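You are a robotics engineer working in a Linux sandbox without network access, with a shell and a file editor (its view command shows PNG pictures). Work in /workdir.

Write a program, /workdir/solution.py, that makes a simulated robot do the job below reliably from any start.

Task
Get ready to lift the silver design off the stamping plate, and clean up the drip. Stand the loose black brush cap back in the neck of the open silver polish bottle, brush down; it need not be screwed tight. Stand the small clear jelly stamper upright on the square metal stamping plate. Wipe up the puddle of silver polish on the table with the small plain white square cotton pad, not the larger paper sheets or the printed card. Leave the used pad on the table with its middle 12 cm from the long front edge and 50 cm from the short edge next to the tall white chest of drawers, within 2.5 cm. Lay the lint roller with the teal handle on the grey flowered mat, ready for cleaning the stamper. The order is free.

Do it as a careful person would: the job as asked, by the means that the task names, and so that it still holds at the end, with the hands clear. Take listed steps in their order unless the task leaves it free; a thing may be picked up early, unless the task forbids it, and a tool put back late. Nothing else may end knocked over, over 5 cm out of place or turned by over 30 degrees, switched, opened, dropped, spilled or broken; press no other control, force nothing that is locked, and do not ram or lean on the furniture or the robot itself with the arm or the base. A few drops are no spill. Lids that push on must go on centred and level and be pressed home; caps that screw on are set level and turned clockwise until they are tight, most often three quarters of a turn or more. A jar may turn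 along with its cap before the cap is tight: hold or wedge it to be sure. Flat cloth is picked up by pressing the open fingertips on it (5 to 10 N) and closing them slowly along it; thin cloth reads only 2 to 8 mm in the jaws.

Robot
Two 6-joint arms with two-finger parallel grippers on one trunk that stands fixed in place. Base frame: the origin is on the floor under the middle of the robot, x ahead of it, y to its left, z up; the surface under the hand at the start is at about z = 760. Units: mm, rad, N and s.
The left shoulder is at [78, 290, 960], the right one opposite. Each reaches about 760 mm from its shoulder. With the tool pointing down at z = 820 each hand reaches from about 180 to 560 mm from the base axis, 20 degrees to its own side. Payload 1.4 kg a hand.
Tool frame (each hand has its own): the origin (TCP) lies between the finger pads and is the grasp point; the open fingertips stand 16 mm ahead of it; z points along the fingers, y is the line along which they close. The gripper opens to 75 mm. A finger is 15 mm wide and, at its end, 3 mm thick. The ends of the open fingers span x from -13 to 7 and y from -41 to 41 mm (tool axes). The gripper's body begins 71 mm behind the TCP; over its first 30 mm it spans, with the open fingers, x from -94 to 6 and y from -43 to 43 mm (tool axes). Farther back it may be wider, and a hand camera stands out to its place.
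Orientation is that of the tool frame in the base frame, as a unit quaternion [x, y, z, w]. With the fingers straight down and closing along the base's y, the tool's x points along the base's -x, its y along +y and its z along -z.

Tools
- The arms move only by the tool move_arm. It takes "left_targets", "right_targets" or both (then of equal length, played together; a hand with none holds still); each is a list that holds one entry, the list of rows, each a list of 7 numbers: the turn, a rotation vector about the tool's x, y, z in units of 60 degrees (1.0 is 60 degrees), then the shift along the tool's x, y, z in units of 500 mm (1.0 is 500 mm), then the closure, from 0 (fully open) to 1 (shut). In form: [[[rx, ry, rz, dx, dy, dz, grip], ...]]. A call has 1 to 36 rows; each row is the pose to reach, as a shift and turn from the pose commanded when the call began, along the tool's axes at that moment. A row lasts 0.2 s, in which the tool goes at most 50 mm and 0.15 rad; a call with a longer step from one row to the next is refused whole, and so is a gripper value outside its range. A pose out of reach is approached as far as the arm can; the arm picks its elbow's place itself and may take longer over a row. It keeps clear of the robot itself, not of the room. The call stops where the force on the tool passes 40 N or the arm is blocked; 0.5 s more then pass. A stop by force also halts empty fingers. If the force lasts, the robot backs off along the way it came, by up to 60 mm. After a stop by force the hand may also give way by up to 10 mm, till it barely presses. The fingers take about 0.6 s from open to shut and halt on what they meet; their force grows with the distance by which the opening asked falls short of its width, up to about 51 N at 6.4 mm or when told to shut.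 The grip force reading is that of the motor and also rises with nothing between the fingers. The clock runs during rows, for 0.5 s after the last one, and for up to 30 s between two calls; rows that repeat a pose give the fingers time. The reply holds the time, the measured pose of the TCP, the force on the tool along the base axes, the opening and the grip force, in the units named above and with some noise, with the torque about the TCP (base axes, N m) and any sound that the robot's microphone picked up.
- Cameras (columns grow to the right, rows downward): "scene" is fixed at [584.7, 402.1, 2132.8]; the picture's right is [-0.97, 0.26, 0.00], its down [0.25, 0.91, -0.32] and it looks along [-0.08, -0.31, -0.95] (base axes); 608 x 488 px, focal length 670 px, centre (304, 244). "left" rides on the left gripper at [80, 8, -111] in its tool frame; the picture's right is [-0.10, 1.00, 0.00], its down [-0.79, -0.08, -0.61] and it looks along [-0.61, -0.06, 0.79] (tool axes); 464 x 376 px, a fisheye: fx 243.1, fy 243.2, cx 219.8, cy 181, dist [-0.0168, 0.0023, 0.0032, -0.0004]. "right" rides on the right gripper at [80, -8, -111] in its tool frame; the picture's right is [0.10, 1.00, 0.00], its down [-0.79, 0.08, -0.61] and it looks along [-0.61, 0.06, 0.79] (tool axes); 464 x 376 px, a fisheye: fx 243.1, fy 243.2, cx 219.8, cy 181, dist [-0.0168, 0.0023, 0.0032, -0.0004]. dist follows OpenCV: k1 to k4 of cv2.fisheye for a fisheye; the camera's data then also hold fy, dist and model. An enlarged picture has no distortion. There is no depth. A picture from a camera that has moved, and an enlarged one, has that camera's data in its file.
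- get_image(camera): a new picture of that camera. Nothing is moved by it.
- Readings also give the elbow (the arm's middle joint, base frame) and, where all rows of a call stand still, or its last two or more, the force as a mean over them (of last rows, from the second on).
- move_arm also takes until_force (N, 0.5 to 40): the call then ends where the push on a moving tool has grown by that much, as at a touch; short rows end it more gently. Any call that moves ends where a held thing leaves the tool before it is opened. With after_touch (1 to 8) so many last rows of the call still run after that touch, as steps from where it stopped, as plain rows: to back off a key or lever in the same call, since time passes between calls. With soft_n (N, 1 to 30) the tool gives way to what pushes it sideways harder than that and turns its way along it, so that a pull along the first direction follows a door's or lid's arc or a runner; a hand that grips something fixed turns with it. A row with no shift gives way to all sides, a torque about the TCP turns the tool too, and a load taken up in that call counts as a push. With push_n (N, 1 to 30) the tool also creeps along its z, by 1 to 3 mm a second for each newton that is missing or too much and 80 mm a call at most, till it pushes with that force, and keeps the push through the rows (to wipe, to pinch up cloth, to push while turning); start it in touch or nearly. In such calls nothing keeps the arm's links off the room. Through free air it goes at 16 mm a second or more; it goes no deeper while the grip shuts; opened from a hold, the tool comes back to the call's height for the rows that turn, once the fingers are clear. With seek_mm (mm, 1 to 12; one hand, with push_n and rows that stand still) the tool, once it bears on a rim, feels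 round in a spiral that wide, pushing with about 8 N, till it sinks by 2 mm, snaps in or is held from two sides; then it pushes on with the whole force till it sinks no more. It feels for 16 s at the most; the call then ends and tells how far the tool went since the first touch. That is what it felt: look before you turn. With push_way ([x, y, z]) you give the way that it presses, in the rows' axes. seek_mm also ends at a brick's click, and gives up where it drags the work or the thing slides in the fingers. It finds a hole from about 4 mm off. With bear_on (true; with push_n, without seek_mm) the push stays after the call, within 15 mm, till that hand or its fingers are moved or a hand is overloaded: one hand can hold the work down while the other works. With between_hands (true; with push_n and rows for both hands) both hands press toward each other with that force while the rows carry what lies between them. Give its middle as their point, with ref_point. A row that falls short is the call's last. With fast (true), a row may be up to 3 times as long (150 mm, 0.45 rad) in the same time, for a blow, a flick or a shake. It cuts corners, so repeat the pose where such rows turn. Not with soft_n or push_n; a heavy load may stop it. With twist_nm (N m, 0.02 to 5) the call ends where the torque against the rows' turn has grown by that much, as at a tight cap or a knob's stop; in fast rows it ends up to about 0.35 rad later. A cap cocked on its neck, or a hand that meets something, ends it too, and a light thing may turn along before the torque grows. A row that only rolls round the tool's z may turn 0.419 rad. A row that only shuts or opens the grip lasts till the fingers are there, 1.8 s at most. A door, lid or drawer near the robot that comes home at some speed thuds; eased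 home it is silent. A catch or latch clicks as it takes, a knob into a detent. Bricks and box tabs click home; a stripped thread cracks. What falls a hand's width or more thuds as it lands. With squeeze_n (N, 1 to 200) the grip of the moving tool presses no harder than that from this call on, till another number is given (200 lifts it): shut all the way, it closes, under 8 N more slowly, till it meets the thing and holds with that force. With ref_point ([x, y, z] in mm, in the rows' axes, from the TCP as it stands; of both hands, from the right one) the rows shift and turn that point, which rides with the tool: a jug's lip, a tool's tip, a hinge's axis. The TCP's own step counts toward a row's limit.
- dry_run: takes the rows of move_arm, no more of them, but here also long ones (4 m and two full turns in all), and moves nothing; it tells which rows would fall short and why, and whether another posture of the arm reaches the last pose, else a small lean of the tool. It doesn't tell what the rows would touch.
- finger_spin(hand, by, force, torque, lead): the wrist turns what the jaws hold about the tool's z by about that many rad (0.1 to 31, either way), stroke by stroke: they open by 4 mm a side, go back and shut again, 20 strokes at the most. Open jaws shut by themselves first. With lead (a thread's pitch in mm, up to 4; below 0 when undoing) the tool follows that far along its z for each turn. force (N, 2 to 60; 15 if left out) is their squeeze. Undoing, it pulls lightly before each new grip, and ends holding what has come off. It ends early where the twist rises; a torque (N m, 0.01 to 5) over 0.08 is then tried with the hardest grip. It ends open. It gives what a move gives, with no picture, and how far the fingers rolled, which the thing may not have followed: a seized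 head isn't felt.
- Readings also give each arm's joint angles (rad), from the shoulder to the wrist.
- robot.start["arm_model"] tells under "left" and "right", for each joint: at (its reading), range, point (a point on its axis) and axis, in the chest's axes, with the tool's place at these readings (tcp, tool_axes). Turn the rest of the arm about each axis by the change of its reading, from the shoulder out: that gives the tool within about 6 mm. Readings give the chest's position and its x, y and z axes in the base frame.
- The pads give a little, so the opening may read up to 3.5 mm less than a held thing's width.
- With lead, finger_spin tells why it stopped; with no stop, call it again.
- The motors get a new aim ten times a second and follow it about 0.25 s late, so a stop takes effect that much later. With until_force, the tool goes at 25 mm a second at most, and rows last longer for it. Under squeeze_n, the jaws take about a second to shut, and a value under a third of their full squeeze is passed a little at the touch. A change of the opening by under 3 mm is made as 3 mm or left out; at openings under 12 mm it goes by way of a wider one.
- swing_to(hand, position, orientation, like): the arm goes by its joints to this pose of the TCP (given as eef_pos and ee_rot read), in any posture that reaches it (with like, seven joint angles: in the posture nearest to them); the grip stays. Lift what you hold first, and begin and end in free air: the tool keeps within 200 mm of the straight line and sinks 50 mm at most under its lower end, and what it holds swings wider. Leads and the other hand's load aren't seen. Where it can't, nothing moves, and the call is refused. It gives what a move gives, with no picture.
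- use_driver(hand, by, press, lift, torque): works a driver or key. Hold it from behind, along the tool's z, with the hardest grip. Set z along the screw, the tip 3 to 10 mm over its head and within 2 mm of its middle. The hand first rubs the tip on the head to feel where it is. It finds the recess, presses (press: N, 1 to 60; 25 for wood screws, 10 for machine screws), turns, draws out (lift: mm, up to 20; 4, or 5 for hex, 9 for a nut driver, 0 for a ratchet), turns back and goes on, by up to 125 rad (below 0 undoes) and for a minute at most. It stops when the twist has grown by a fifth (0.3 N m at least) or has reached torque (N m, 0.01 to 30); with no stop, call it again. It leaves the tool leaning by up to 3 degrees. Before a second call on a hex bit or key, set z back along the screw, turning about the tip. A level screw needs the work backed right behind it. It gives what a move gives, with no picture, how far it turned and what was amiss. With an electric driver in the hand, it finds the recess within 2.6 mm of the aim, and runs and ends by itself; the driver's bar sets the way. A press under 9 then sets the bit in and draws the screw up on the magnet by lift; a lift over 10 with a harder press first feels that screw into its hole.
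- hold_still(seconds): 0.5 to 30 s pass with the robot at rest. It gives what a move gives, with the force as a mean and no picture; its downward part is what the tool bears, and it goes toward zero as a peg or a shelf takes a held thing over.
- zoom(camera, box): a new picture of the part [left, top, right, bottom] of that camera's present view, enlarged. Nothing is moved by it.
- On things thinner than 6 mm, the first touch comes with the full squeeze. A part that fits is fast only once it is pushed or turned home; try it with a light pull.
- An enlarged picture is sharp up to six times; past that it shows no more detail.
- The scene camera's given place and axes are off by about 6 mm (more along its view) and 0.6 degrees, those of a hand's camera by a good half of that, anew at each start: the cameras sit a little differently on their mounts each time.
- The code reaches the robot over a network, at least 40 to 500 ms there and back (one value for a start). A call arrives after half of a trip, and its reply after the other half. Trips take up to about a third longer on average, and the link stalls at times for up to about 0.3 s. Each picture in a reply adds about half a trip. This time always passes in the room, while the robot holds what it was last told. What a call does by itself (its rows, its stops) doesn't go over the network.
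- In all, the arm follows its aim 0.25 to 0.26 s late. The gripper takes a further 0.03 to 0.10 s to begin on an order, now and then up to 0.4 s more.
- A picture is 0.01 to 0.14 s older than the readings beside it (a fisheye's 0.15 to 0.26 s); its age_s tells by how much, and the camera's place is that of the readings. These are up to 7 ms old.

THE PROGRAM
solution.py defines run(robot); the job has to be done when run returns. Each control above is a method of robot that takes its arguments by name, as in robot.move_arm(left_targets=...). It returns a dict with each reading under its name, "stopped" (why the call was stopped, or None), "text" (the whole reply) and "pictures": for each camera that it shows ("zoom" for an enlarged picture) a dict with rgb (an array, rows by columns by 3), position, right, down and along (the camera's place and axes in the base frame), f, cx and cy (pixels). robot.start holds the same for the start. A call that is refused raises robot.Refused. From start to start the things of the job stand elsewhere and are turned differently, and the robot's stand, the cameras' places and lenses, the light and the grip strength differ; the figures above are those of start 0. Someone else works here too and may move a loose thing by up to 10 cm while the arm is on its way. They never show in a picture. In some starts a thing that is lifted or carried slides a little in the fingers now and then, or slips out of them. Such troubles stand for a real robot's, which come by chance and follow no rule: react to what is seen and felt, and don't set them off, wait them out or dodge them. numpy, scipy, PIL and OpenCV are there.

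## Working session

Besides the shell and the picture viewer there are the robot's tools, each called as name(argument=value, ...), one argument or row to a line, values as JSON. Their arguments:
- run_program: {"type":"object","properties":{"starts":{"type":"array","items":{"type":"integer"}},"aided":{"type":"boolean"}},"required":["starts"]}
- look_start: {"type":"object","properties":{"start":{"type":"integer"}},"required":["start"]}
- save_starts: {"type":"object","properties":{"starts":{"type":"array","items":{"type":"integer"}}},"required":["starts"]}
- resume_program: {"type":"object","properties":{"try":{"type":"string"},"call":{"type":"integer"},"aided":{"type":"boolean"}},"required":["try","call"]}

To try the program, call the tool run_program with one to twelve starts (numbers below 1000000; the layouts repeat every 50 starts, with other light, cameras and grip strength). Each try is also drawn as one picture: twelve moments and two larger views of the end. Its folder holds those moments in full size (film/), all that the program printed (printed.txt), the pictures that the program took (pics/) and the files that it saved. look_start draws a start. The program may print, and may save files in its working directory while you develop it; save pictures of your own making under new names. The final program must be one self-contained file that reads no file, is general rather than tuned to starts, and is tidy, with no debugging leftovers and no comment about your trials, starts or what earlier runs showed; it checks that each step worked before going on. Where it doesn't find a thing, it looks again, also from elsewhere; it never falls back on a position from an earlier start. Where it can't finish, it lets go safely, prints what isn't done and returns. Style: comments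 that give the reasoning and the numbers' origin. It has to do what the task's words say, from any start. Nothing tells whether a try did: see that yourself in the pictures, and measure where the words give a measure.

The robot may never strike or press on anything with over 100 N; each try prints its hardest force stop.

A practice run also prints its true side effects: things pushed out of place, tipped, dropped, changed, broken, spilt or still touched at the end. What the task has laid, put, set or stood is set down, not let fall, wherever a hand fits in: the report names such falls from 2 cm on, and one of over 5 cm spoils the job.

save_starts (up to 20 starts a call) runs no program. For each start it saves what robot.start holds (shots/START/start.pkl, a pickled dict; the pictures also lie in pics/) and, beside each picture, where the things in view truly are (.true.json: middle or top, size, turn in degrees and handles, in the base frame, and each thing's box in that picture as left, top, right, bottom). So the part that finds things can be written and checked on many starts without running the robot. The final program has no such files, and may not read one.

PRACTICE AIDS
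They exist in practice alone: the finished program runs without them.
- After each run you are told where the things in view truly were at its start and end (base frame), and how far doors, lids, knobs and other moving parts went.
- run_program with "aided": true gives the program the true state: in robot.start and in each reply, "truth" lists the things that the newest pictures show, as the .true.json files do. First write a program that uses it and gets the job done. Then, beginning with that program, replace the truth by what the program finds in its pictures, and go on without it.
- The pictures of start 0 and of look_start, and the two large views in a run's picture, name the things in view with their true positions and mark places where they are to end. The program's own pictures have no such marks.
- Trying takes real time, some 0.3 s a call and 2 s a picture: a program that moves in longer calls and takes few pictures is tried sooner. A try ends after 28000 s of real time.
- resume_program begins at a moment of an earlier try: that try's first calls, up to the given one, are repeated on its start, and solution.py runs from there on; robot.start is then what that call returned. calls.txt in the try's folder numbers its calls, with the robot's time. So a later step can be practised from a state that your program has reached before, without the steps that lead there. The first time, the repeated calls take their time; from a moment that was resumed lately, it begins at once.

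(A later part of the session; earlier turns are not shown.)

```bash
cd /workdir; cat src/a_core.py src/b_outline.py
```

```text
"""Cap into the bottle, stamper onto the plate, lint roller onto the mat, puddle wiped, pad put by.

The arms' readings are off by millimetres and degrees, and the brush has 1.3 mm of play in the
bottle's neck, so all is done by sight. The scene camera maps the flowered mat and finds the things
by their outlines; each hand finds its own true pose by matching its picture against that map.
After every step the arms park and the table is surveyed anew. That tells whether the step worked,
and where a thing that has slipped or been moved now is.
"""
import contextlib
import copy
import itertools

import cv2
import numpy as np
from scipy import ndimage
from scipy.optimize import least_squares
from scipy.spatial.transform import Rotation

# All lengths are mm, in the base frame. The things' sizes were measured in enlarged pictures.
TABLE_Z = 760.0
MAT_Z = 761.0
MAT_HALF = np.array([142.5, 210.0])
UP = np.array([0.0, 0.0, 1.0])


class Trouble(Exception):
    """A step did not work out; the caller may look again and retry."""


def thrice(attempt):
    for _ in range(2):
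        with contextlib.suppress(Trouble):
            return attempt()
    return attempt()


# ---------------------------------------------------------------- geometry

def turn(axis, angle):
    return Rotation.from_rotvec(np.multiply.outer(angle, np.eye(3)[axis])).as_matrix()


def heading(angle):
    return np.stack([np.cos(angle), np.sin(angle), np.zeros_like(angle)], -1)


def unit(v):
    return v / np.linalg.norm(v, axis=-1, keepdims=True)


def rotvec(R):
    return Rotation.from_matrix(R).as_rotvec()


def spin(v):
    return Rotation.from_rotvec(v).as_matrix()


def at_height(p, z):
    return np.array([p[0], p[1], z], float)


def combinations(*values):
    return [a.ravel() for a in np.meshgrid(*values, indexing="ij")]


def leaning(azimuth, lean):
    """Tool axes with the fingers leaning from straight down toward an azimuth, closing level."""
    return turn(2, azimuth) @ turn(1, np.pi - lean)


def grid(centre, half, step, yaw=0.0):
    """Points of a level rectangle; rows run along its own x, columns along its y."""
    x, y = (np.arange(-h, h + step / 2, step) for h in half)
    R = turn(2, yaw)
    return centre + x[:, None, None] * R[:, 0] + y[None, :, None] * R[:, 1]


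def corners(centre, half, yaw=0.0):
    signs = np.array([[1, 1], [1, -1], [-1, -1], [-1, 1]])
    return centre + (signs * half) @ turn(2, yaw)[:, :2].T


def grey(rgb):
    return cv2.cvtColor(rgb, cv2.COLOR_RGB2GRAY).astype(np.float32)


def peak(values):
    """Place of the largest value along the last axis, refined by a parabola, and that value."""
    k = np.clip(values.argmax(-1), 1, values.shape[-1] - 2)[..., None]
    a, b, c = (np.take_along_axis(values, k + i, -1)[..., 0] for i in (-1, 0, 1))
    return k[..., 0] + np.clip((c - a) / np.maximum(2 * (2 * b - a - c), 1e-9), -1, 1), b


# ---------------------------------------------------------------- cameras

class View:
    """A picture and the camera that took it."""

    def __init__(self, picture):
        self.rgb = picture["rgb"]
        self.C = np.array(picture["position"], float)
        u, _, vt = np.linalg.svd(np.stack([picture[k] for k in ("right", "down", "along")], 1))
        self.R = u @ vt
        self.f = np.array([picture["f"], picture.get("fy", picture["f"])])
        self.centre = np.array([picture["cx"], picture["cy"]]) - 0.5  # arrays index pixel middles
        self.dist = picture["dist"] if picture.get("model") == "fisheye" else None
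        self.size = np.array(self.rgb.shape[1::-1])

    def placed(self, C, R):
        other = copy.copy(self)
        other.C, other.R = C, R
        return other

    def nudged(self, v):
        return self.placed(self.C + v[3:6], self.R @ spin(v[:3]))

    def _stretch(self, angle):
        return np.polyval([*self.dist[::-1], 1.0], angle * angle)

    def pixels(self, points):
        d = (np.asarray(points, float) - self.C) @ self.R
        if self.dist is None:
            return d[..., :2] / np.maximum(d[..., 2:], 1e-3) * self.f + self.centre
        r = np.hypot(d[..., :1], d[..., 1:2]) + 1e-9
        angle = np.arctan2(r, d[..., 2:])
        return d[..., :2] / r * angle * self._stretch(angle) * self.f + self.centre

    def rays(self, pixels):
        n = (np.asarray(pixels, float) - self.centre) / self.f
        if self.dist is None:
            return unit(np.concatenate([n, np.ones_like(n[..., :1])], -1)) @ self.R.T
        angle = r = np.linalg.norm(n, axis=-1, keepdims=True) + 1e-9
        for _ in range(3):
            angle = r / self._stretch(angle)
        return np.concatenate([n / r * np.sin(angle), np.cos(angle)], -1) @ self.R.T

    def hit(self, pixels, z):
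        d = self.rays(pixels)
        return self.C + d * (z - self.C[2]) / np.minimum(d[..., 2:], -1e-3)

    def inset(self, points):
        """How many pixels inside the picture's frame the points fall."""
        uv = self.pixels(points)
        return np.minimum(uv, self.size - 1 - uv).min(-1)

    def sample(self, points, image=None):
        uv = self.pixels(points).astype(np.float32)
        return cv2.remap(self.rgb if image is None else image, uv, None, cv2.INTER_LINEAR,
                         borderMode=cv2.BORDER_REPLICATE)


def mosaic(views, points):
    """Colours of a 2-D array of points, blended from overlapping views; black where unseen."""
    total = np.zeros(points.shape, np.float32)
    weight = np.zeros(points.shape[:2] + (1,), np.float32)
    for view in views:
        w = np.clip(view.inset(points), 0, 30)[..., None]
        if w.any():
            total += view.sample(points) * w
            weight += w
    return total / np.maximum(weight, 1e-6)


class SceneCamera:
    """The fixed camera. Its given place is only approximate, until the mat has refined it."""

    def __init__(self, robot):
        self.robot = robot
        self.view = View(robot.start["pictures"]["scene"])

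    def picture(self):
        picture = self.robot.get_image(camera="scene")["pictures"]["scene"]
        return View(picture).placed(self.view.C, self.view.R)

    def cover(self, outline, step):
        """Enlarged pictures that together show a convex outline at about step mm a pixel."""
        view = self.view
        uv = view.pixels(outline)
        depth = (outline.mean(0) - view.C) @ view.R[:, 2]
        size = view.size * np.clip(step * view.f[0] / depth, 1 / 6, 1)
        low = np.clip(uv.min(0), 0, view.size - size)
        high = np.clip(uv.max(0) - size, low, view.size - size)
        counts = np.ceil((high - low) / (0.95 * size)).astype(int) + 1
        views = []
        for u, v in zip(*combinations(*(np.linspace(*a) for a in zip(low, high, counts)))):
            box = np.float32([u, v] + size * np.array([[0, 0], [1, 0], [1, 1], [0, 1]]))
            if cv2.intersectConvexConvex(box, np.float32(uv))[0] > 1:
                reply = self.robot.zoom(camera="scene", box=box[[0, 2]].ravel().tolist())
                views.append(View(reply["pictures"]["zoom"]).placed(view.C, view.R))
        return views


class Mat:
    """The flowered mat: a sharp top view of it is the map by which the hands find their place."""

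    STEP = 0.4

    def __init__(self, scene):
        self.scene, self._rays = scene, {}
        self.refresh(trust=1.0)

    def outline(self, margin=0.0):
        return corners(self.centre, MAT_HALF + margin, self.yaw)

    def local(self, points):
        return ((points - self.centre) @ turn(2, self.yaw))[..., :2]

    def refresh(self, trust=1e4):
        """Finds the mat and maps it. Only the first time may that move the scene camera's place."""
        self._find_roughly()
        self._fit_edges(self.scene.cover(self.outline(30), self.STEP), trust)
        self.points = grid(self.centre, MAT_HALF + 25, self.STEP, self.yaw)
        self.rgb = mosaic(self.views, self.points)
        self.grey = grey(self.rgb)
        seen = ndimage.minimum_filter(self.grey, 9) > 0
        self._soft = cv2.GaussianBlur(self.grey, (0, 0), 1.2) * seen

    def _find_roughly(self):
        """The rectangle of the mat's size that is darker inside than outside on all four sides."""
        view, step, best = self.scene.picture(), 4.0, (0.0,)
        nx, ny = np.round(MAT_HALF / step).astype(int)
        for yaw in np.radians(np.arange(-30, 31, 1.5)):
            points = grid(np.array([620.0, 0.0, MAT_Z]), (360, 520), step, yaw)
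            shade = np.log(grey(view.sample(points)) + 5)
            score = 0.0
            for axis, half, length in ((0, nx, ny), (1, ny, nx)):
                rise = np.roll(shade, -2, axis) - np.roll(shade, 2, axis)
                for side in (1, -1):
                    edge = ndimage.uniform_filter1d(np.clip(side * rise, -0.4, 0.4), 2 * length, 1 - axis)
                    score = score + np.roll(edge, -side * half, axis) / 4
            k = np.unravel_index(score.argmax(), score.shape)
            best = max(best, (score[k], yaw, points[k]), key=lambda b: b[0])
        if best[0] < 0.12:
            raise Trouble("the mat is not in sight")
        _, self.yaw, self.centre = best

    def _fit_edges(self, views, trust):
        """Four straight edges of known length fix the camera's height and lean over the table."""
        given, centre, yaw = self.scene.view, self.centre, self.yaw
        v = np.zeros(9)

        def errors(v, edges):
            camera, R = given.nudged(v), turn(2, yaw + v[8])
            off = [((camera.hit(uv, MAT_Z) - centre - [v[6], v[7], 0]) @ R)[:, axis] - place
                   for axis, place, uv in edges]
            return np.concatenate(off + [trust * v[:3] / 0.06, trust * v[3:6] / 50])

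        for reach in (12, 3, 1.5):
            edges, camera = [], given.nudged(v)
            self.views = [view.placed(camera.C, camera.R) for view in views]
            for axis, side in ((0, 1), (0, -1), (1, 1), (1, -1)):
                along = np.arange(20 - MAT_HALF[1 - axis], MAT_HALF[1 - axis] - 20, 3.0)
                out = side * turn(2, self.yaw)[:, axis]
                line = self.centre + MAT_HALF[axis] * out + along[:, None] * turn(2, self.yaw)[:, 1 - axis]
                shade = grey(mosaic(self.views, line[:, None] + np.arange(-reach, reach, 0.2)[:, None] * out))
                k, rise = peak(ndimage.gaussian_filter1d(shade, 2, axis=1, order=1))
                good = (rise > 2) & (shade.min(1) > 0)
                found = line + (0.2 * k - reach)[:, None] * out
                edges.append((axis, side * MAT_HALF[axis], camera.pixels(found[good])))
            fit = least_squares(errors, v, args=(edges,), loss="cauchy", f_scale=reach / 10,
                                x_scale=[0.001] * 3 + [1] * 5 + [0.001])
            v = fit.x
            self.centre, self.yaw = centre + [v[6], v[7], 0], yaw + v[8]
        if (np.abs(fit.fun) < 0.3).sum() < 150:
            raise Trouble("the mat's edges are not clear")
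        self.scene.view = camera = given.nudged(v)
        self.views = [view.placed(camera.C, camera.R) for view in views]

    def _expected(self, view):
        """The map as a camera would see it, and where it is known."""
        key = (*view.f, *view.centre)
        if key not in self._rays:
            u, v = ((np.arange(2 * n) + 0.5) / 2 - 0.5 for n in view.size)
            self._rays[key] = (view.rays(np.stack(np.meshgrid(u, v), -1)) @ view.R).astype(np.float32)
        d = self._rays[key] @ (view.R.T @ turn(2, self.yaw)).astype(np.float32)
        start = self.local(view.C) - self.local(self.points[0, 0])
        place = (start + d[..., :2] * ((MAT_Z - view.C[2]) / np.minimum(d[..., 2:], -1e-3))) / self.STEP
        image = cv2.remap(self._soft, place[..., ::-1].astype(np.float32), None, cv2.INTER_LINEAR)
        image, known = (cv2.resize(a, tuple(view.size), interpolation=cv2.INTER_AREA)
                        for a in (image, np.float32(image > 0)))
        return image, known > 0.99

    def _matches(self, view, shade, reach, half):
        """Map points and the pixels at which the patches round them are really seen."""
        expected, known = self._expected(view)
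        known = ndimage.minimum_filter(known, 2 * half + 1, mode="constant")
        padded = cv2.copyMakeBorder(shade, *[reach] * 4, cv2.BORDER_REPLICATE)
        pairs = []
        for y, x in np.argwhere(known[::half, ::half]) * half:
            patch = expected[y - half:y + half + 1, x - half:x + half + 1]
            if patch.std() < 8:
                continue
            window = padded[y - half:y + half + 1 + 2 * reach, x - half:x + half + 1 + 2 * reach]
            fit = cv2.matchTemplate(window, patch, cv2.TM_CCOEFF_NORMED)
            _, best, _, (i, j) = cv2.minMaxLoc(fit)
            if best > 0.65 and 0 < min(i, j) and max(i, j) < 2 * reach:
                pairs.append((x, y, x + peak(fit[j])[0] - reach, y + peak(fit[:, i])[0] - reach))
        pairs = np.array(pairs, float).reshape(-1, 4)
        return view.hit(pairs[:, :2], MAT_Z), pairs[:, 2:]

    def locate(self, view, reach):
        """A hand camera's true place, searched within reach pixels; None if the match is poor."""
        shade, v = grey(view.rgb), np.zeros(6)

        def errors(v, points, seen):
            return np.concatenate([(view.nudged(v).pixels(points) - seen).ravel(), v[:3] * 2, v[3:] / 30])

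        for reach, half in ((reach, 14), (6, 10), (3, 8), (3, 8), (3, 8)):
            found, before = self._matches(view.nudged(v), shade, reach, half), v
            if len(found[0]) < 12:
                return None
            for scale in (reach / 3, reach / 10):
                fit = least_squares(errors, v, args=found, loss="cauchy", f_scale=scale,
                                    x_scale=[0.005] * 3 + [1] * 3)
                v = fit.x
            if reach == 3 and np.abs(v - before)[3:].max() < 0.3:
                break
        good = np.linalg.norm(fit.fun[:-6].reshape(-1, 2), axis=1) < 0.6
        return view.nudged(v) if good.sum() >= 45 and good.mean() > 0.6 else None


# ---------------------------------------------------------------- outlines

class Edges:
    """The edges of a view, faint and strong alike, against which outlines are scored."""

    def __init__(self, view, blur):
        self.view = view
        shade = cv2.GaussianBlur(np.log(view.rgb.astype(np.float32) + 12), (0, 0), blur)
        gy, gx = np.gradient(shade * blur, axis=(0, 1))
        field = np.dstack([(gx * gx - gy * gy).mean(2), (2 * gx * gy).mean(2)])  # doubled angles
        energy = cv2.GaussianBlur((gx * gx + gy * gy).mean(2), (0, 0), 2 * blur)
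        self.seen = seen = ndimage.minimum_filter(view.rgb.max(2), int(6 * blur)) > 0
        grain = 4 * np.percentile(energy[seen], 15) if seen.any() else 1.0
        self.field = field * (seen / (2 * energy + grain + 1e-4))[..., None].astype(np.float32)

    def along(self, line):
        """For lines (..., points, 3): about 1 where a piece follows an edge, -1 across one."""
        uv = self.view.pixels(line).astype(np.float32)
        t = unit(uv[..., 1:, :] - uv[..., :-1, :] + np.float32(1e-6))
        middle = (uv[..., 1:, :] + uv[..., :-1, :]) / 2
        field = lookup(self.field, middle)
        return (t[..., 1] ** 2 - t[..., 0] ** 2) * field[..., 0] - 2 * t[..., 0] * t[..., 1] * field[..., 1]

    def score(self, lines):
        return np.concatenate([self.along(line) for line in lines], -1).mean(-1)

    def length(self, lines):
        """How many pixels of the lines follow edges."""
        return sum((self.along(line) * np.linalg.norm(np.diff(self.view.pixels(line), axis=-2), axis=-1)).sum(-1)
                   for line in lines)


def lookup(image, uv):
    """Values of an image at any number of places; zero outside of it."""
    flat = uv.reshape(-1, 2).astype(np.float32)
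    padded = np.pad(flat, ((0, 512 - len(flat) % 512), (0, 0))).reshape(-1, 512, 2)
    values = cv2.remap(image, padded, None, cv2.INTER_LINEAR)
    return values.reshape(-1, *image.shape[2:])[:len(flat)].reshape(uv.shape[:-1] + image.shape[2:])


def search(score, start, reach, step, halvings=0):
    """The parameters within reach of start that score best, on a grid and then on finer ones."""
    best, reach, step = (np.array(a, float) for a in (start, reach, step))
    counts = np.round(reach / step).astype(int)
    for _ in range(halvings + 1):
        tried = best + np.stack(combinations(*(np.arange(-n, n + 1) for n in counts)), -1) * step
        scores = np.concatenate([score(part) for part in np.array_split(tried, len(tried) // 3000 + 1)])
        best, step, counts = tried[scores.argmax()], step / 2, np.minimum(counts, 2)
    return best, scores.max()


def arc(centre, axis, radius, eye, first=-np.pi, last=np.pi, count=33):
    """Part of a circle round an axis; the angles count from the side that faces the eye."""
    side = unit(np.cross(axis, eye - centre) + 1e-9)
    near = np.cross(side, axis)
    angles = np.linspace(first, last, count)[:, None]
    return centre[..., None, :] + radius * (np.cos(angles) * near[..., None, :] + np.sin(angles) * side[..., None, :])


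def flanks(a, b, radius, eye, count=9):
    """The two side outlines of a cylinder from a to b; radius may be a column, one for each point."""
    axis = unit(b - a)
    away = np.cross(axis, eye - a) + 1e-9
    distance = np.linalg.norm(away, axis=-1, keepdims=True)
    side, toward = away / distance, np.minimum(np.mean(radius) / distance, 1)
    line = a[..., None, :] + np.linspace(0, 1, count)[:, None] * (b - a)[..., None, :]
    return [line + radius * (toward * np.cross(side, axis) + s * np.sqrt(1 - toward ** 2) * side)[..., None, :]
            for s in (1, -1)]


def polyline(vertices, count):
    """Lines through vertices (..., n, 3), each side cut into count pieces."""
    return np.concatenate([np.linspace(vertices[..., i, :], vertices[..., i + 1, :], count, endpoint=False, axis=-2)
                           for i in range(vertices.shape[-2] - 1)] + [vertices[..., -1:, :]], -2)


def disc(radius):
    return cv2.getStructuringElement(cv2.MORPH_ELLIPSE, (2 * int(radius) + 1,) * 2)


def broad(mask, radius):
    """The parts of a mask in which a disc of so many pixels fits."""
    return cv2.morphologyEx(np.uint8(mask), cv2.MORPH_OPEN, disc(radius)) > 0


class Plan(Edges):
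    """Views from one place as one picture of a level rectangle, as if taken straight from above."""

    def __init__(self, views, centre, half, step, margin=0.0):
        self.points, self.step, self.z = grid(centre, np.add(half, margin), step), step, centre[2]
        eye = views[0].C
        cy, cx, f = (eye - self.points[0, 0]) / step + [0.5, 0.5, 0]
        super().__init__(View(dict(rgb=mosaic(views, self.points).astype(np.uint8), position=eye, right=[0, 1, 0],
                                   down=[1, 0, 0], along=-UP, f=f, cx=cx, cy=cy)), 1.2)
        shade, skip = np.log(grey(self.view.rgb) + 12), int(4 / step)
        coarse, rim = shade[::skip, ::skip], int(margin / 4) + 1
        ground = ndimage.percentile_filter(coarse[rim:-rim, rim:-rim], 30, 31)  # of the 12 cm around
        self.relief = shade - cv2.resize(np.pad(ground, rim, "edge"), tuple(self.view.size))

    def blurred(self, image, mm):
        return cv2.GaussianBlur(np.float32(image), (0, 0), mm / self.step)

    def distance_to(self, mask):
        """A function that gives the level distance of points from a mask; large outside the plan."""
        nearness = np.maximum(100 - self.step * cv2.distanceTransform(np.uint8(~mask), cv2.DIST_L2, 5), 0)
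        return lambda points: 100 - lookup(nearness, (points[..., 1::-1] - self.points[0, 0, 1::-1]) / self.step)

    def overhead(self, image, z):
        """An image of this plan, moved so that what is z high appears straight over its place."""
        zoom = self.zoom(z)
        warp = np.column_stack([zoom * np.eye(2), (1 - zoom) * self.view.centre])
        return cv2.warpAffine(image, warp, tuple(self.view.size), flags=cv2.INTER_LINEAR | cv2.WARP_INVERSE_MAP)

    def zoom(self, z):
        return (self.view.C[2] - self.z) / (self.view.C[2] - z)

    def scan(self, lines):
        """Scores at every place for an outline that is given round the origin, at about one height."""
        z = np.concatenate(lines)[:, 2].mean()
        ends = [polyline(line[:, 1::-1], 8) * self.zoom(z) / self.step for line in lines]
        t = unit(np.concatenate([np.diff(e, axis=0) for e in ends]) + 1e-9)
        uv = np.round(np.concatenate([(e[1:] + e[:-1]) / 2 for e in ends])).astype(int)
        half, total = np.abs(uv).max(), 0
        for channel, weight in enumerate((t[:, 1] ** 2 - t[:, 0] ** 2, -2 * t[:, 0] * t[:, 1])):
            kernel = np.zeros((2 * half + 1,) * 2, np.float32)
            np.add.at(kernel, (uv[:, 1] + half, uv[:, 0] + half), weight / len(uv))
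            total = total + cv2.filter2D(self.field[..., channel], -1, kernel, borderType=cv2.BORDER_CONSTANT)
        return self.overhead(total, z)
```

```bash
cd /workdir; cat src/c_arm.py src/d_plan.py
```

```text
# ---------------------------------------------------------------- arms

# Joint ranges and link lengths as robot.start["arm_model"] gives them (its third joint is fixed).
LOW = np.array([-2.583, -1.536, 0.035, -1.536, 0.035, -2.059])
HIGH = np.array([3.019, 2.059, 3.054, 1.536, 3.107, 2.059])
UPPER_ARM, FOREARM, FOREARM_BEND = 264.0, np.hypot(60, 245), np.arctan2(60, 245)
WRIST_TO_TCP = np.array([44.0, 0.0, 166.3])
OPEN = 75.0
# A finger's outline as its camera sees it, in tool axes, with y counted from the pad.
FINGER = np.array([(-29, 0, -14), (-20.5, 0, 0), (-8, 0, 15.5), (6.5, 0, 15.5), (6.5, 1.9, 15.8), (6.5, 2.3, 15.2),
                   (6.5, 4.3, 4), (6.5, 6.4, -8), (6.5, 7.8, -16)])


class Arm:
    """One arm. Poses given to it and by it are true ones, as the hand camera sees them on the mat.

    The readings differ from the truth mostly by a fixed offset of each joint. These offsets are
    fitted to all sightings so far; what is left of the last sighting is applied near to it.
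    """

    # Expected sizes of: joint offsets, the shoulder's place, the links' sag.
    PRIOR = np.array([0.04] * 6 + [8.0] * 3 + [0.015] * 2)

    def __init__(self, robot, side):
        self.robot, self.side = robot, side
        self.sign = 1.0 if side == "right" else -1.0
        self.shoulder = np.array([60.0, -300.0 * self.sign, 960.0])
        self.reply = robot.start
        self.anchor()
        self.closure = 0.0
        self.mat = None
        self.errors = np.zeros(len(self.PRIOR))
        self.sightings = []
        self.rest = None
        self.lens = View(robot.start["pictures"][side])
        p, R = self.reading()
        self.mount = R.T @ (self.lens.C - p), R.T @ self.lens.R

    # -- readings and kinematics

    def reading(self):
        return (np.array(self.reply[self.side + "_eef_pos"], float),
                Rotation.from_quat(self.reply[self.side + "_ee_rot"]).as_matrix())

    def joints(self):
        return np.delete(self.reply[self.side + "_joint angles"], 2)

    def width(self):
        return self.reply[self.side + "_width"]

    def links(self, q):
        """Shoulder, elbow, both wrist points, and the tool's place and axes, for joint angles."""
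        R = turn(2, self.sign * q[..., 0])
        points = [self.shoulder + R @ [20.0, 0, 0]]
        for joint, link in ((1, [0, 0, UPPER_ARM]), (2, [-60.0, 0, 245]), (3, [0, 0, 74.0])):
            R = R @ turn(1, q[..., joint])
            points.append(points[-1] + R @ link)
        R = R @ turn(0, self.sign * (q[..., 4] - np.pi / 2)) @ turn(2, self.sign * q[..., 5])
        return (*points, points[-1] + R @ WRIST_TO_TCP, R)

    def forward(self, q):
        return self.links(q)[4:]

    def inverse(self, p, R):
        """Joint angles (elbow up) for tool poses, and by how much the arm could stretch farther."""
        x, z = R[..., 0], R[..., 2]
        wrist = p - R @ WRIST_TO_TCP - self.shoulder
        azimuth = np.arctan2(wrist[..., 1], wrist[..., 0])
        out, side = heading(azimuth), heading(azimuth + np.pi / 2)
        pitch = np.arctan2((z * out).sum(-1), z[..., 2]) % (2 * np.pi)
        r = (wrist * out).sum(-1) - 20 - 74 * np.sin(pitch)
        h = wrist[..., 2] - 74 * np.cos(pitch)
        span = np.hypot(r, h)
        bend = np.arccos(np.clip((span ** 2 - UPPER_ARM ** 2 - FOREARM ** 2) / (2 * UPPER_ARM * FOREARM), -1, 1))
        lift = np.arctan2(r, h) - np.arctan2(FOREARM * np.sin(bend), UPPER_ARM + FOREARM * np.cos(bend))
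        x0 = np.cos(pitch)[..., None] * out - np.sin(pitch)[..., None] * UP
        roll = np.arctan2((x * np.cross(z, x0)).sum(-1), (x * x0).sum(-1))
        yaw = -np.arcsin(np.clip((z * side).sum(-1), -1, 1))
        elbow = bend + FOREARM_BEND
        q = [self.sign * azimuth, lift, elbow, pitch - lift - elbow, np.pi / 2 + self.sign * yaw, self.sign * roll]
        return np.stack(q, -1), UPPER_ARM + FOREARM - span

    def _offsets(self, q, errors):
        sag = np.zeros_like(q)
        forearm = np.sin(q[..., 1] + q[..., 2] - FOREARM_BEND)
        sag[..., 1] = errors[9] * (np.sin(q[..., 1]) + forearm / 2)
        sag[..., 2] = errors[10] * forearm
        return errors[:6] + sag

    def _modelled(self, q, errors):
        p, R = self.forward(q + self._offsets(q, errors))
        return p + errors[6:9], R

    def _leftover(self, q):
        if self.rest is None:
            return np.zeros(6)
        near, rest = self.rest
        return np.exp(-np.sum((q - near) ** 2, -1) / 0.25)[..., None] * rest

    def true_pose(self, q):
        p, R = self._modelled(q, self.errors)
        rest = self._leftover(q)
        return p + rest[..., :3], spin(rest[..., 3:]) @ R

    def pose(self):
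        return self.true_pose(self.joints())

    def solve(self, p, R):
        """The joint readings at which the tool truly has a pose, and the reach to spare."""
        p = p - self.errors[6:9]
        q, _ = self.inverse(p, R)
        rest = self._leftover(q - self._offsets(q, self.errors))
        q, spare = self.inverse(p - rest[..., :3], spin(-rest[..., 3:]) @ R)
        q = q - self._offsets(q, self.errors)
        bend = q[..., 2] - FOREARM_BEND  # the controller, too, must take the elbow for bent
        return q, np.minimum(spare, (UPPER_ARM + FOREARM) * bend * np.abs(bend) / 8)

    # -- the hand camera

    def _camera(self, p, R):
        return p + R @ self.mount[0], R @ self.mount[1]

    def find_fingers(self):
        """Corrects the camera's place on the hand by the outlines of the open fingers."""
        p, R = self.pose()
        view = self.enlarged(p + np.array([[6, 39, 15], [6, -39, 15]]) @ R.T, 14).placed(*self.mount)
        finger = polyline(FINGER, 4) + [0, self.width() / 2, 0]
        offset = np.zeros(3)
        for blur, reach, step, halvings in ((3, 12, 1, 0), (1.2, 1, 0.25, 1)):
            edges = Edges(view, blur)
            offset, score = search(lambda v: edges.score([v[:, None] + finger * [1, s, 1] for s in (1, -1)]),
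                                   offset, [reach] * 3, [step] * 3, halvings)
        if score > 0.55:
            self.mount = self.mount[0] - offset, self.mount[1]
        return score > 0.55

    def camera(self):
        return self.lens.placed(*self._camera(*self.pose()))

    def picture(self):
        picture = self.robot.get_image(camera=self.side)["pictures"][self.side]
        return View(picture).placed(*self._camera(*self.pose()))

    def enlarged(self, points, margin=8):
        """An enlarged picture of the part of the view that holds the points."""
        camera = self.camera()
        uv = camera.pixels(points)
        half = max((np.ptp(uv, axis=0) / 2).max() + margin, 40)
        middle = (uv.min(0) + uv.max(0)) / 2
        box = np.concatenate([np.maximum(middle - half, 0), np.minimum(middle + half, camera.size)])
        if (box[2:] - box[:2]).min() < 20:
            raise Trouble("the place to look at is out of the hand camera's view")
        view = View(self.robot.zoom(camera=self.side, box=box.tolist())["pictures"]["zoom"])
        return view.placed(camera.C, camera.R)

    def locate(self):
        """Finds the hand's true pose over the mat. Returns the picture, or None if it did not."""
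        self.reply = self.robot.hold_still(seconds=0.5)
        picture = self.picture()
        view = self.mat.locate(picture, 12) if self.sightings else None
        view = view or self.mat.locate(picture, 36)  # 6 degrees and 20 mm at the worst
        if view is None:
            return None
        q = self.joints()
        self.sightings = [s for s in self.sightings if np.abs(s[0] - q).max() > 0.04] + [(q, view.C, view.R)]
        qs, Cs, Rs = map(np.array, zip(*self.sightings))

        def misses(errors):  # the joints' play is about 1.5 mm and 0.3 degrees
            C, R = self._camera(*self._modelled(qs, errors))
            turns = rotvec(R @ Rs.transpose(0, 2, 1))
            return np.concatenate([(C - Cs).ravel() / 1.5, turns.ravel() / 0.005, errors / self.PRIOR])

        self.errors = least_squares(misses, self.errors, x_scale=self.PRIOR, loss="soft_l1", f_scale=2).x
        R = view.R @ self.mount[1].T
        p_model, R_model = self._modelled(q, self.errors)
        self.rest = q, np.concatenate([view.C - R @ self.mount[0] - p_model, rotvec(R @ R_model.T)])
        return view

    # -- motion

    def anchor(self):
        """Counts the aim, which the readings do not tell, from where the arm now rests."""
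        self.aim = self.forward(self.joints())

    def play(self, poses, opening=None, **options):
        """Sends poses (as the readings count them), a row each."""
        if opening is not None:
            self.closure = float(np.clip(1 - opening / OPEN, 0, 1))
        for first in range(0, len(poses), 36):
            p0, R0 = self.aim
            part = poses[first:first + 36]
            rows = [[*(rotvec(R0.T @ R) / (np.pi / 3)), *(R0.T @ (p - p0) / 500), self.closure] for p, R in part]
            self.reply = self.robot.move_arm(**{self.side + "_targets": [np.array(rows).tolist()]}, **options)
            self.aim = part[-1]
            if self.reply["stopped"] or "out of reach" in self.reply["text"]:
                self.anchor()
                raise Trouble(f"the {self.side} arm was stopped: {self.reply['stopped'] or 'out of reach'}")

    @staticmethod
    def feasible(stations):
        """The elbow stays bent, 5 mm short of full reach, where the controller is still steady.

        Shoulder and wrist make up for that, so that only reach is lost.
        """
        stations = np.asarray(stations)
        lacking = np.maximum(FOREARM_BEND + 0.28 - stations[..., 2:3], 0)
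        return np.clip(stations + lacking * [0, -0.5, 1, -0.5, 0, 0], LOW + 0.005, HIGH - 0.005)

    def rows(self, stations, step):
        """Poses along straight lines in joint space, from the present aim through the stations."""
        poses, q0 = [], self.inverse(*self.aim)[0]
        for q1 in stations:
            p, R = self.forward(np.linspace(q0, q1, 21))
            longest = max(np.linalg.norm(np.diff(p, axis=0), axis=1).max() / step,
                          np.linalg.norm(rotvec(R[1:] @ R[:-1].transpose(0, 2, 1)), axis=1).max() / 0.13)
            count = max(1, int(np.ceil(20 * longest)))
            poses += zip(*self.forward(np.linspace(q0, q1, count + 1)[1:]))
            q0 = q1
        return poses

    def swing(self, stations, step=40, opening=None):
        """A move through free air that ends with a dying wiggle.

        The wiggle frees the joints of their friction's lag (up to 10 mm), so that the arm rests
        where it is aimed.
        """
        stations, wiggle = self.feasible(stations), np.array([1, 1, -1, 1.5, 1.5, 1.5]) * 0.014
        ending = [np.clip(stations[-1] + a * wiggle, LOW, HIGH) for a in (1, -0.8, 0.6, -0.4, 0.2, 0)]
        self.play(self.rows(stations, step) + [self.forward(q) for q in ending], opening)
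        self.anchor()

    def glide(self, stops, step=2.5, R=None, **options):
        """Goes through true places near by, at step mm a row, and turns to R if that is far off.

        The aim keeps the lead that it has on the tool, so the joints' friction costs nothing as long
        as they keep their direction. A turn reverses some of them, and spoils the place by 2 mm.
        """
        p, axes = self.pose()
        turning = rotvec((axes if R is None else R) @ axes.T)
        turning *= np.linalg.norm(turning) > 0.035
        path = np.vstack([p, stops])
        lengths = np.linalg.norm(np.diff(path, axis=0, prepend=path[:1]), axis=1).cumsum()
        parts = np.linspace(0, 1, int(max(lengths[-1] / step, np.linalg.norm(turning) / 0.03)) + 2)
        points = np.stack([np.interp(parts * lengths[-1], lengths, c) for c in path.T], 1)
        q, _ = self.solve(points, spin(parts[:, None] * turning) @ axes)
        self.play(list(zip(*self.forward(self.feasible(self.inverse(*self.aim)[0] + q[1:] - q[0])))), **options)

    def approach(self, p, R):
        self.glide(p, R=R)
        self.locate()

    def nudge(self, target, point=np.zeros(3)):
        """Takes a point of the tool (in its axes) to a place near by; returns how it is seen to miss.

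        Only the base, the shoulder and the wrist's pitch move, which hardly turns the tool. The
        elbow's friction would swallow 2 degrees at each change of direction.
        """
        steps = np.eye(6)[[0, 1, 3]]
        p, R = self.true_pose(self.joints() + 1e-3 * np.vstack([np.zeros(6), steps]))
        places = p + R @ point
        change = 1e-3 * np.linalg.solve((places[1:] - places[0]).T, target - places[0]) @ steps
        self.play(self.rows([self.feasible(self.inverse(*self.aim)[0] + change)], 2.5))
        self.locate()
        p, R = self.pose()
        return p + R @ point - target

    def settle(self, p, within, tries=3):
        """Nudges the hand to a place, till it is seen within so many mm of it, level and in height."""
        for _ in range(tries):
            miss = self.nudge(p)
            if np.linalg.norm(miss[:2]) < within[0] and abs(miss[2]) < within[1]:
                return
        if np.linalg.norm(miss) > 7:
            raise Trouble(f"the {self.side} hand does not get to where it is sent")

    def rise(self, height):
        """The aim goes 8 mm farther than the tool is to, for the play of the joints as they reverse."""
        p = self.pose()[0]
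        self.glide([raised(self, p, h) + 8 * UP for h in (10, height)], 6)

    def withdraw(self):
        """Goes up, as far as it can reach, and parks."""
        p, R = self.pose()
        with contextlib.suppress(Trouble):
            self.rise(50)
        with contextlib.suppress(Trouble):
            self.swing([self.solve(raised(self, p, 130), R)[0]])
        self.park()

    def jaws(self, opening, **options):
        self.play([self.aim] * 3, opening, **options)
        return self.width()

    def aside(self, x, y, azimuth):
        """Joint angles for a place high over the arm's own side of the table, fingers down."""
        return self.inverse(np.array([x, -y * self.sign, 1005.0]), leaning(-azimuth * self.sign, 0.0))[0]

    def park(self):
        """Goes where the arm hides nothing from the scene camera."""
        thrice(lambda: self.swing([self.aside(300, 400, 0.5), self.aside(130, 490, 1.22)]))


# ---------------------------------------------------------------- planning

def hand_shape(arm, opening):
    """The hand as balls (x, y, z, radius) in tool axes; from its description and side views."""
    balls = []
    for z, back, thick in ((15.5, -9, 3), (9, -14, 3.5), (2, -19, 4.5), (-6, -25, 6), (-14, -30, 9.5),
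                           (-23, -37, 13), (-33, -47, 17.5), (-45, -63, 23), (-57, -86, 28)):
        for x in np.linspace(6.5, back, int((6.5 - back) / 10) + 2):
            for y in (opening / 2, opening / 2 + thick):
                balls += [(x, y, z, 0), (x, -y, z, 0)]
    for x in np.linspace(-2, -89, 6):
        for y in np.linspace(-1, 1, 6):
            balls += [(x, y * max(38, opening / 2 + 21), -69, 9), (x, y * 38, -86, 9)]
    balls += [(-44, 0, -110, 34), (-44, 0, -135, 34), (-44, 0, -165, 40), (-44, 0, -200, 40), (-85, 0, -103, 16)]
    x, y, z = arm.mount[0]
    balls += [(rod, y, z - 12, 7) for rod in range(-10, 80, 10)] + [(x + 7.5, y, z - 10, 18)]
    return np.array(balls, float)


# An obstacle is a pair: a function that gives the level distance of points from it, and its top.
TABLE = (lambda points: np.zeros(points.shape[:-1]), MAT_Z)


def block(x, radius, top, half=(0, 0), ahead=0.0):
    """An obstacle at a thing's place: a rectangle, so far ahead along its heading, with a rim."""
    R = turn(2, x[2] if len(x) > 2 else 0.0)[:2, :2]

    def distance(points):
        local = (points[..., :2] - x[:2]) @ R - [ahead, 0]
        return np.linalg.norm(np.maximum(np.abs(local) - half, 0), axis=-1) - radius

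    return distance, top


STAND = block(np.array([47.0, 0]), 0, 863, (122, 420))  # the plate that bears the robot's arms


def clearance(balls, p, R, obstacles):
    """For each pose, the least gap between balls that ride with it and the obstacles."""
    points = p[:, None] + balls[:, :3] @ R.transpose(0, 2, 1)
    radii = np.broadcast_to(balls[:, 3], points.shape[:2])
    gaps = np.full(radii.shape, 40.0)
    for distance, top in obstacles:
        low = points[..., 2] - radii < top + 40
        gap = np.hypot(np.maximum(distance(points[low]), 0), np.maximum(points[low][:, 2] - top, 0)) - radii[low]
        gaps[low] = np.minimum(gaps[low], gap)
    return gaps.min(1)


def raised(arm, p, height, plumb=10.0):
    """A place over p: straight up at first, then also a little nearer, for the reach's sake."""
    return p + height * UP - 0.25 * max(height - plumb, 0) * unit((p - arm.shoulder) * [1, 1, 0])


def stretch(arm, p, R, plumb=10.0):
    """How near poses and the way down to them are to the arm's limits; infinite beyond them."""
    cost = 0.0
    for place in (p, raised(arm, p, max(45, plumb), plumb)):
        q, spare = arm.solve(place, R)
        room = np.minimum(q - LOW, HIGH - q).min(-1)
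        near = 2 * np.exp(-np.abs(spare) / 8) + np.exp(-np.abs(room) / 0.06)
        cost = cost + np.where((spare > 5) & (room > 0.02), near, np.inf)
    return cost


def crowding(arm, p, R, opening, obstacles, plumb=10.0):
    """How near the hand comes to things, at poses and on the way down; infinite where it touches."""
    balls = hand_shape(arm, opening)
    gaps = [clearance(balls, raised(arm, p, height, plumb), R, obstacles) for height in (0, 12, 28)]
    gap = np.min(gaps + [clearance(balls[balls[:, 2] < -20], p, R, [TABLE])], 0)
    return np.where(gap > 1.5, 3 * np.exp(-np.abs(gap) / 5), np.inf)


def cheapest(cost, further):
    """The least of cost + further(indices) and its index; further is slow, and never below 0."""
    order = np.argsort(cost)[:min(np.isfinite(cost).sum(), 12000)]
    best = (np.inf, 0)
    for first in range(0, len(order), 400):
        part = order[first:first + 400]
        if cost[part[0]] > best[0]:
            break
        total = cost[part] + further(part)
        best = min(best, (total.min(), part[total.argmin()]))
    return best


def grasp_axes(axis, across, pitch, roll):
    """Tool axes for holding a rod: the fingers close across it and point pitch off its axis.

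    They come from the side opposite to across, rolled about the axis; the hand's body lies over
    the end to which the axis points, its camera over the other.
    """
    inward = np.cos(roll)[:, None] * across + np.sin(roll)[:, None] * np.cross(axis, across)
    z = np.cos(pitch)[:, None] * axis + np.sin(pitch)[:, None] * inward
    x = np.cos(pitch)[:, None] * inward - np.sin(pitch)[:, None] * axis
    return np.stack([x, np.cross(z, x), z], -1)
```

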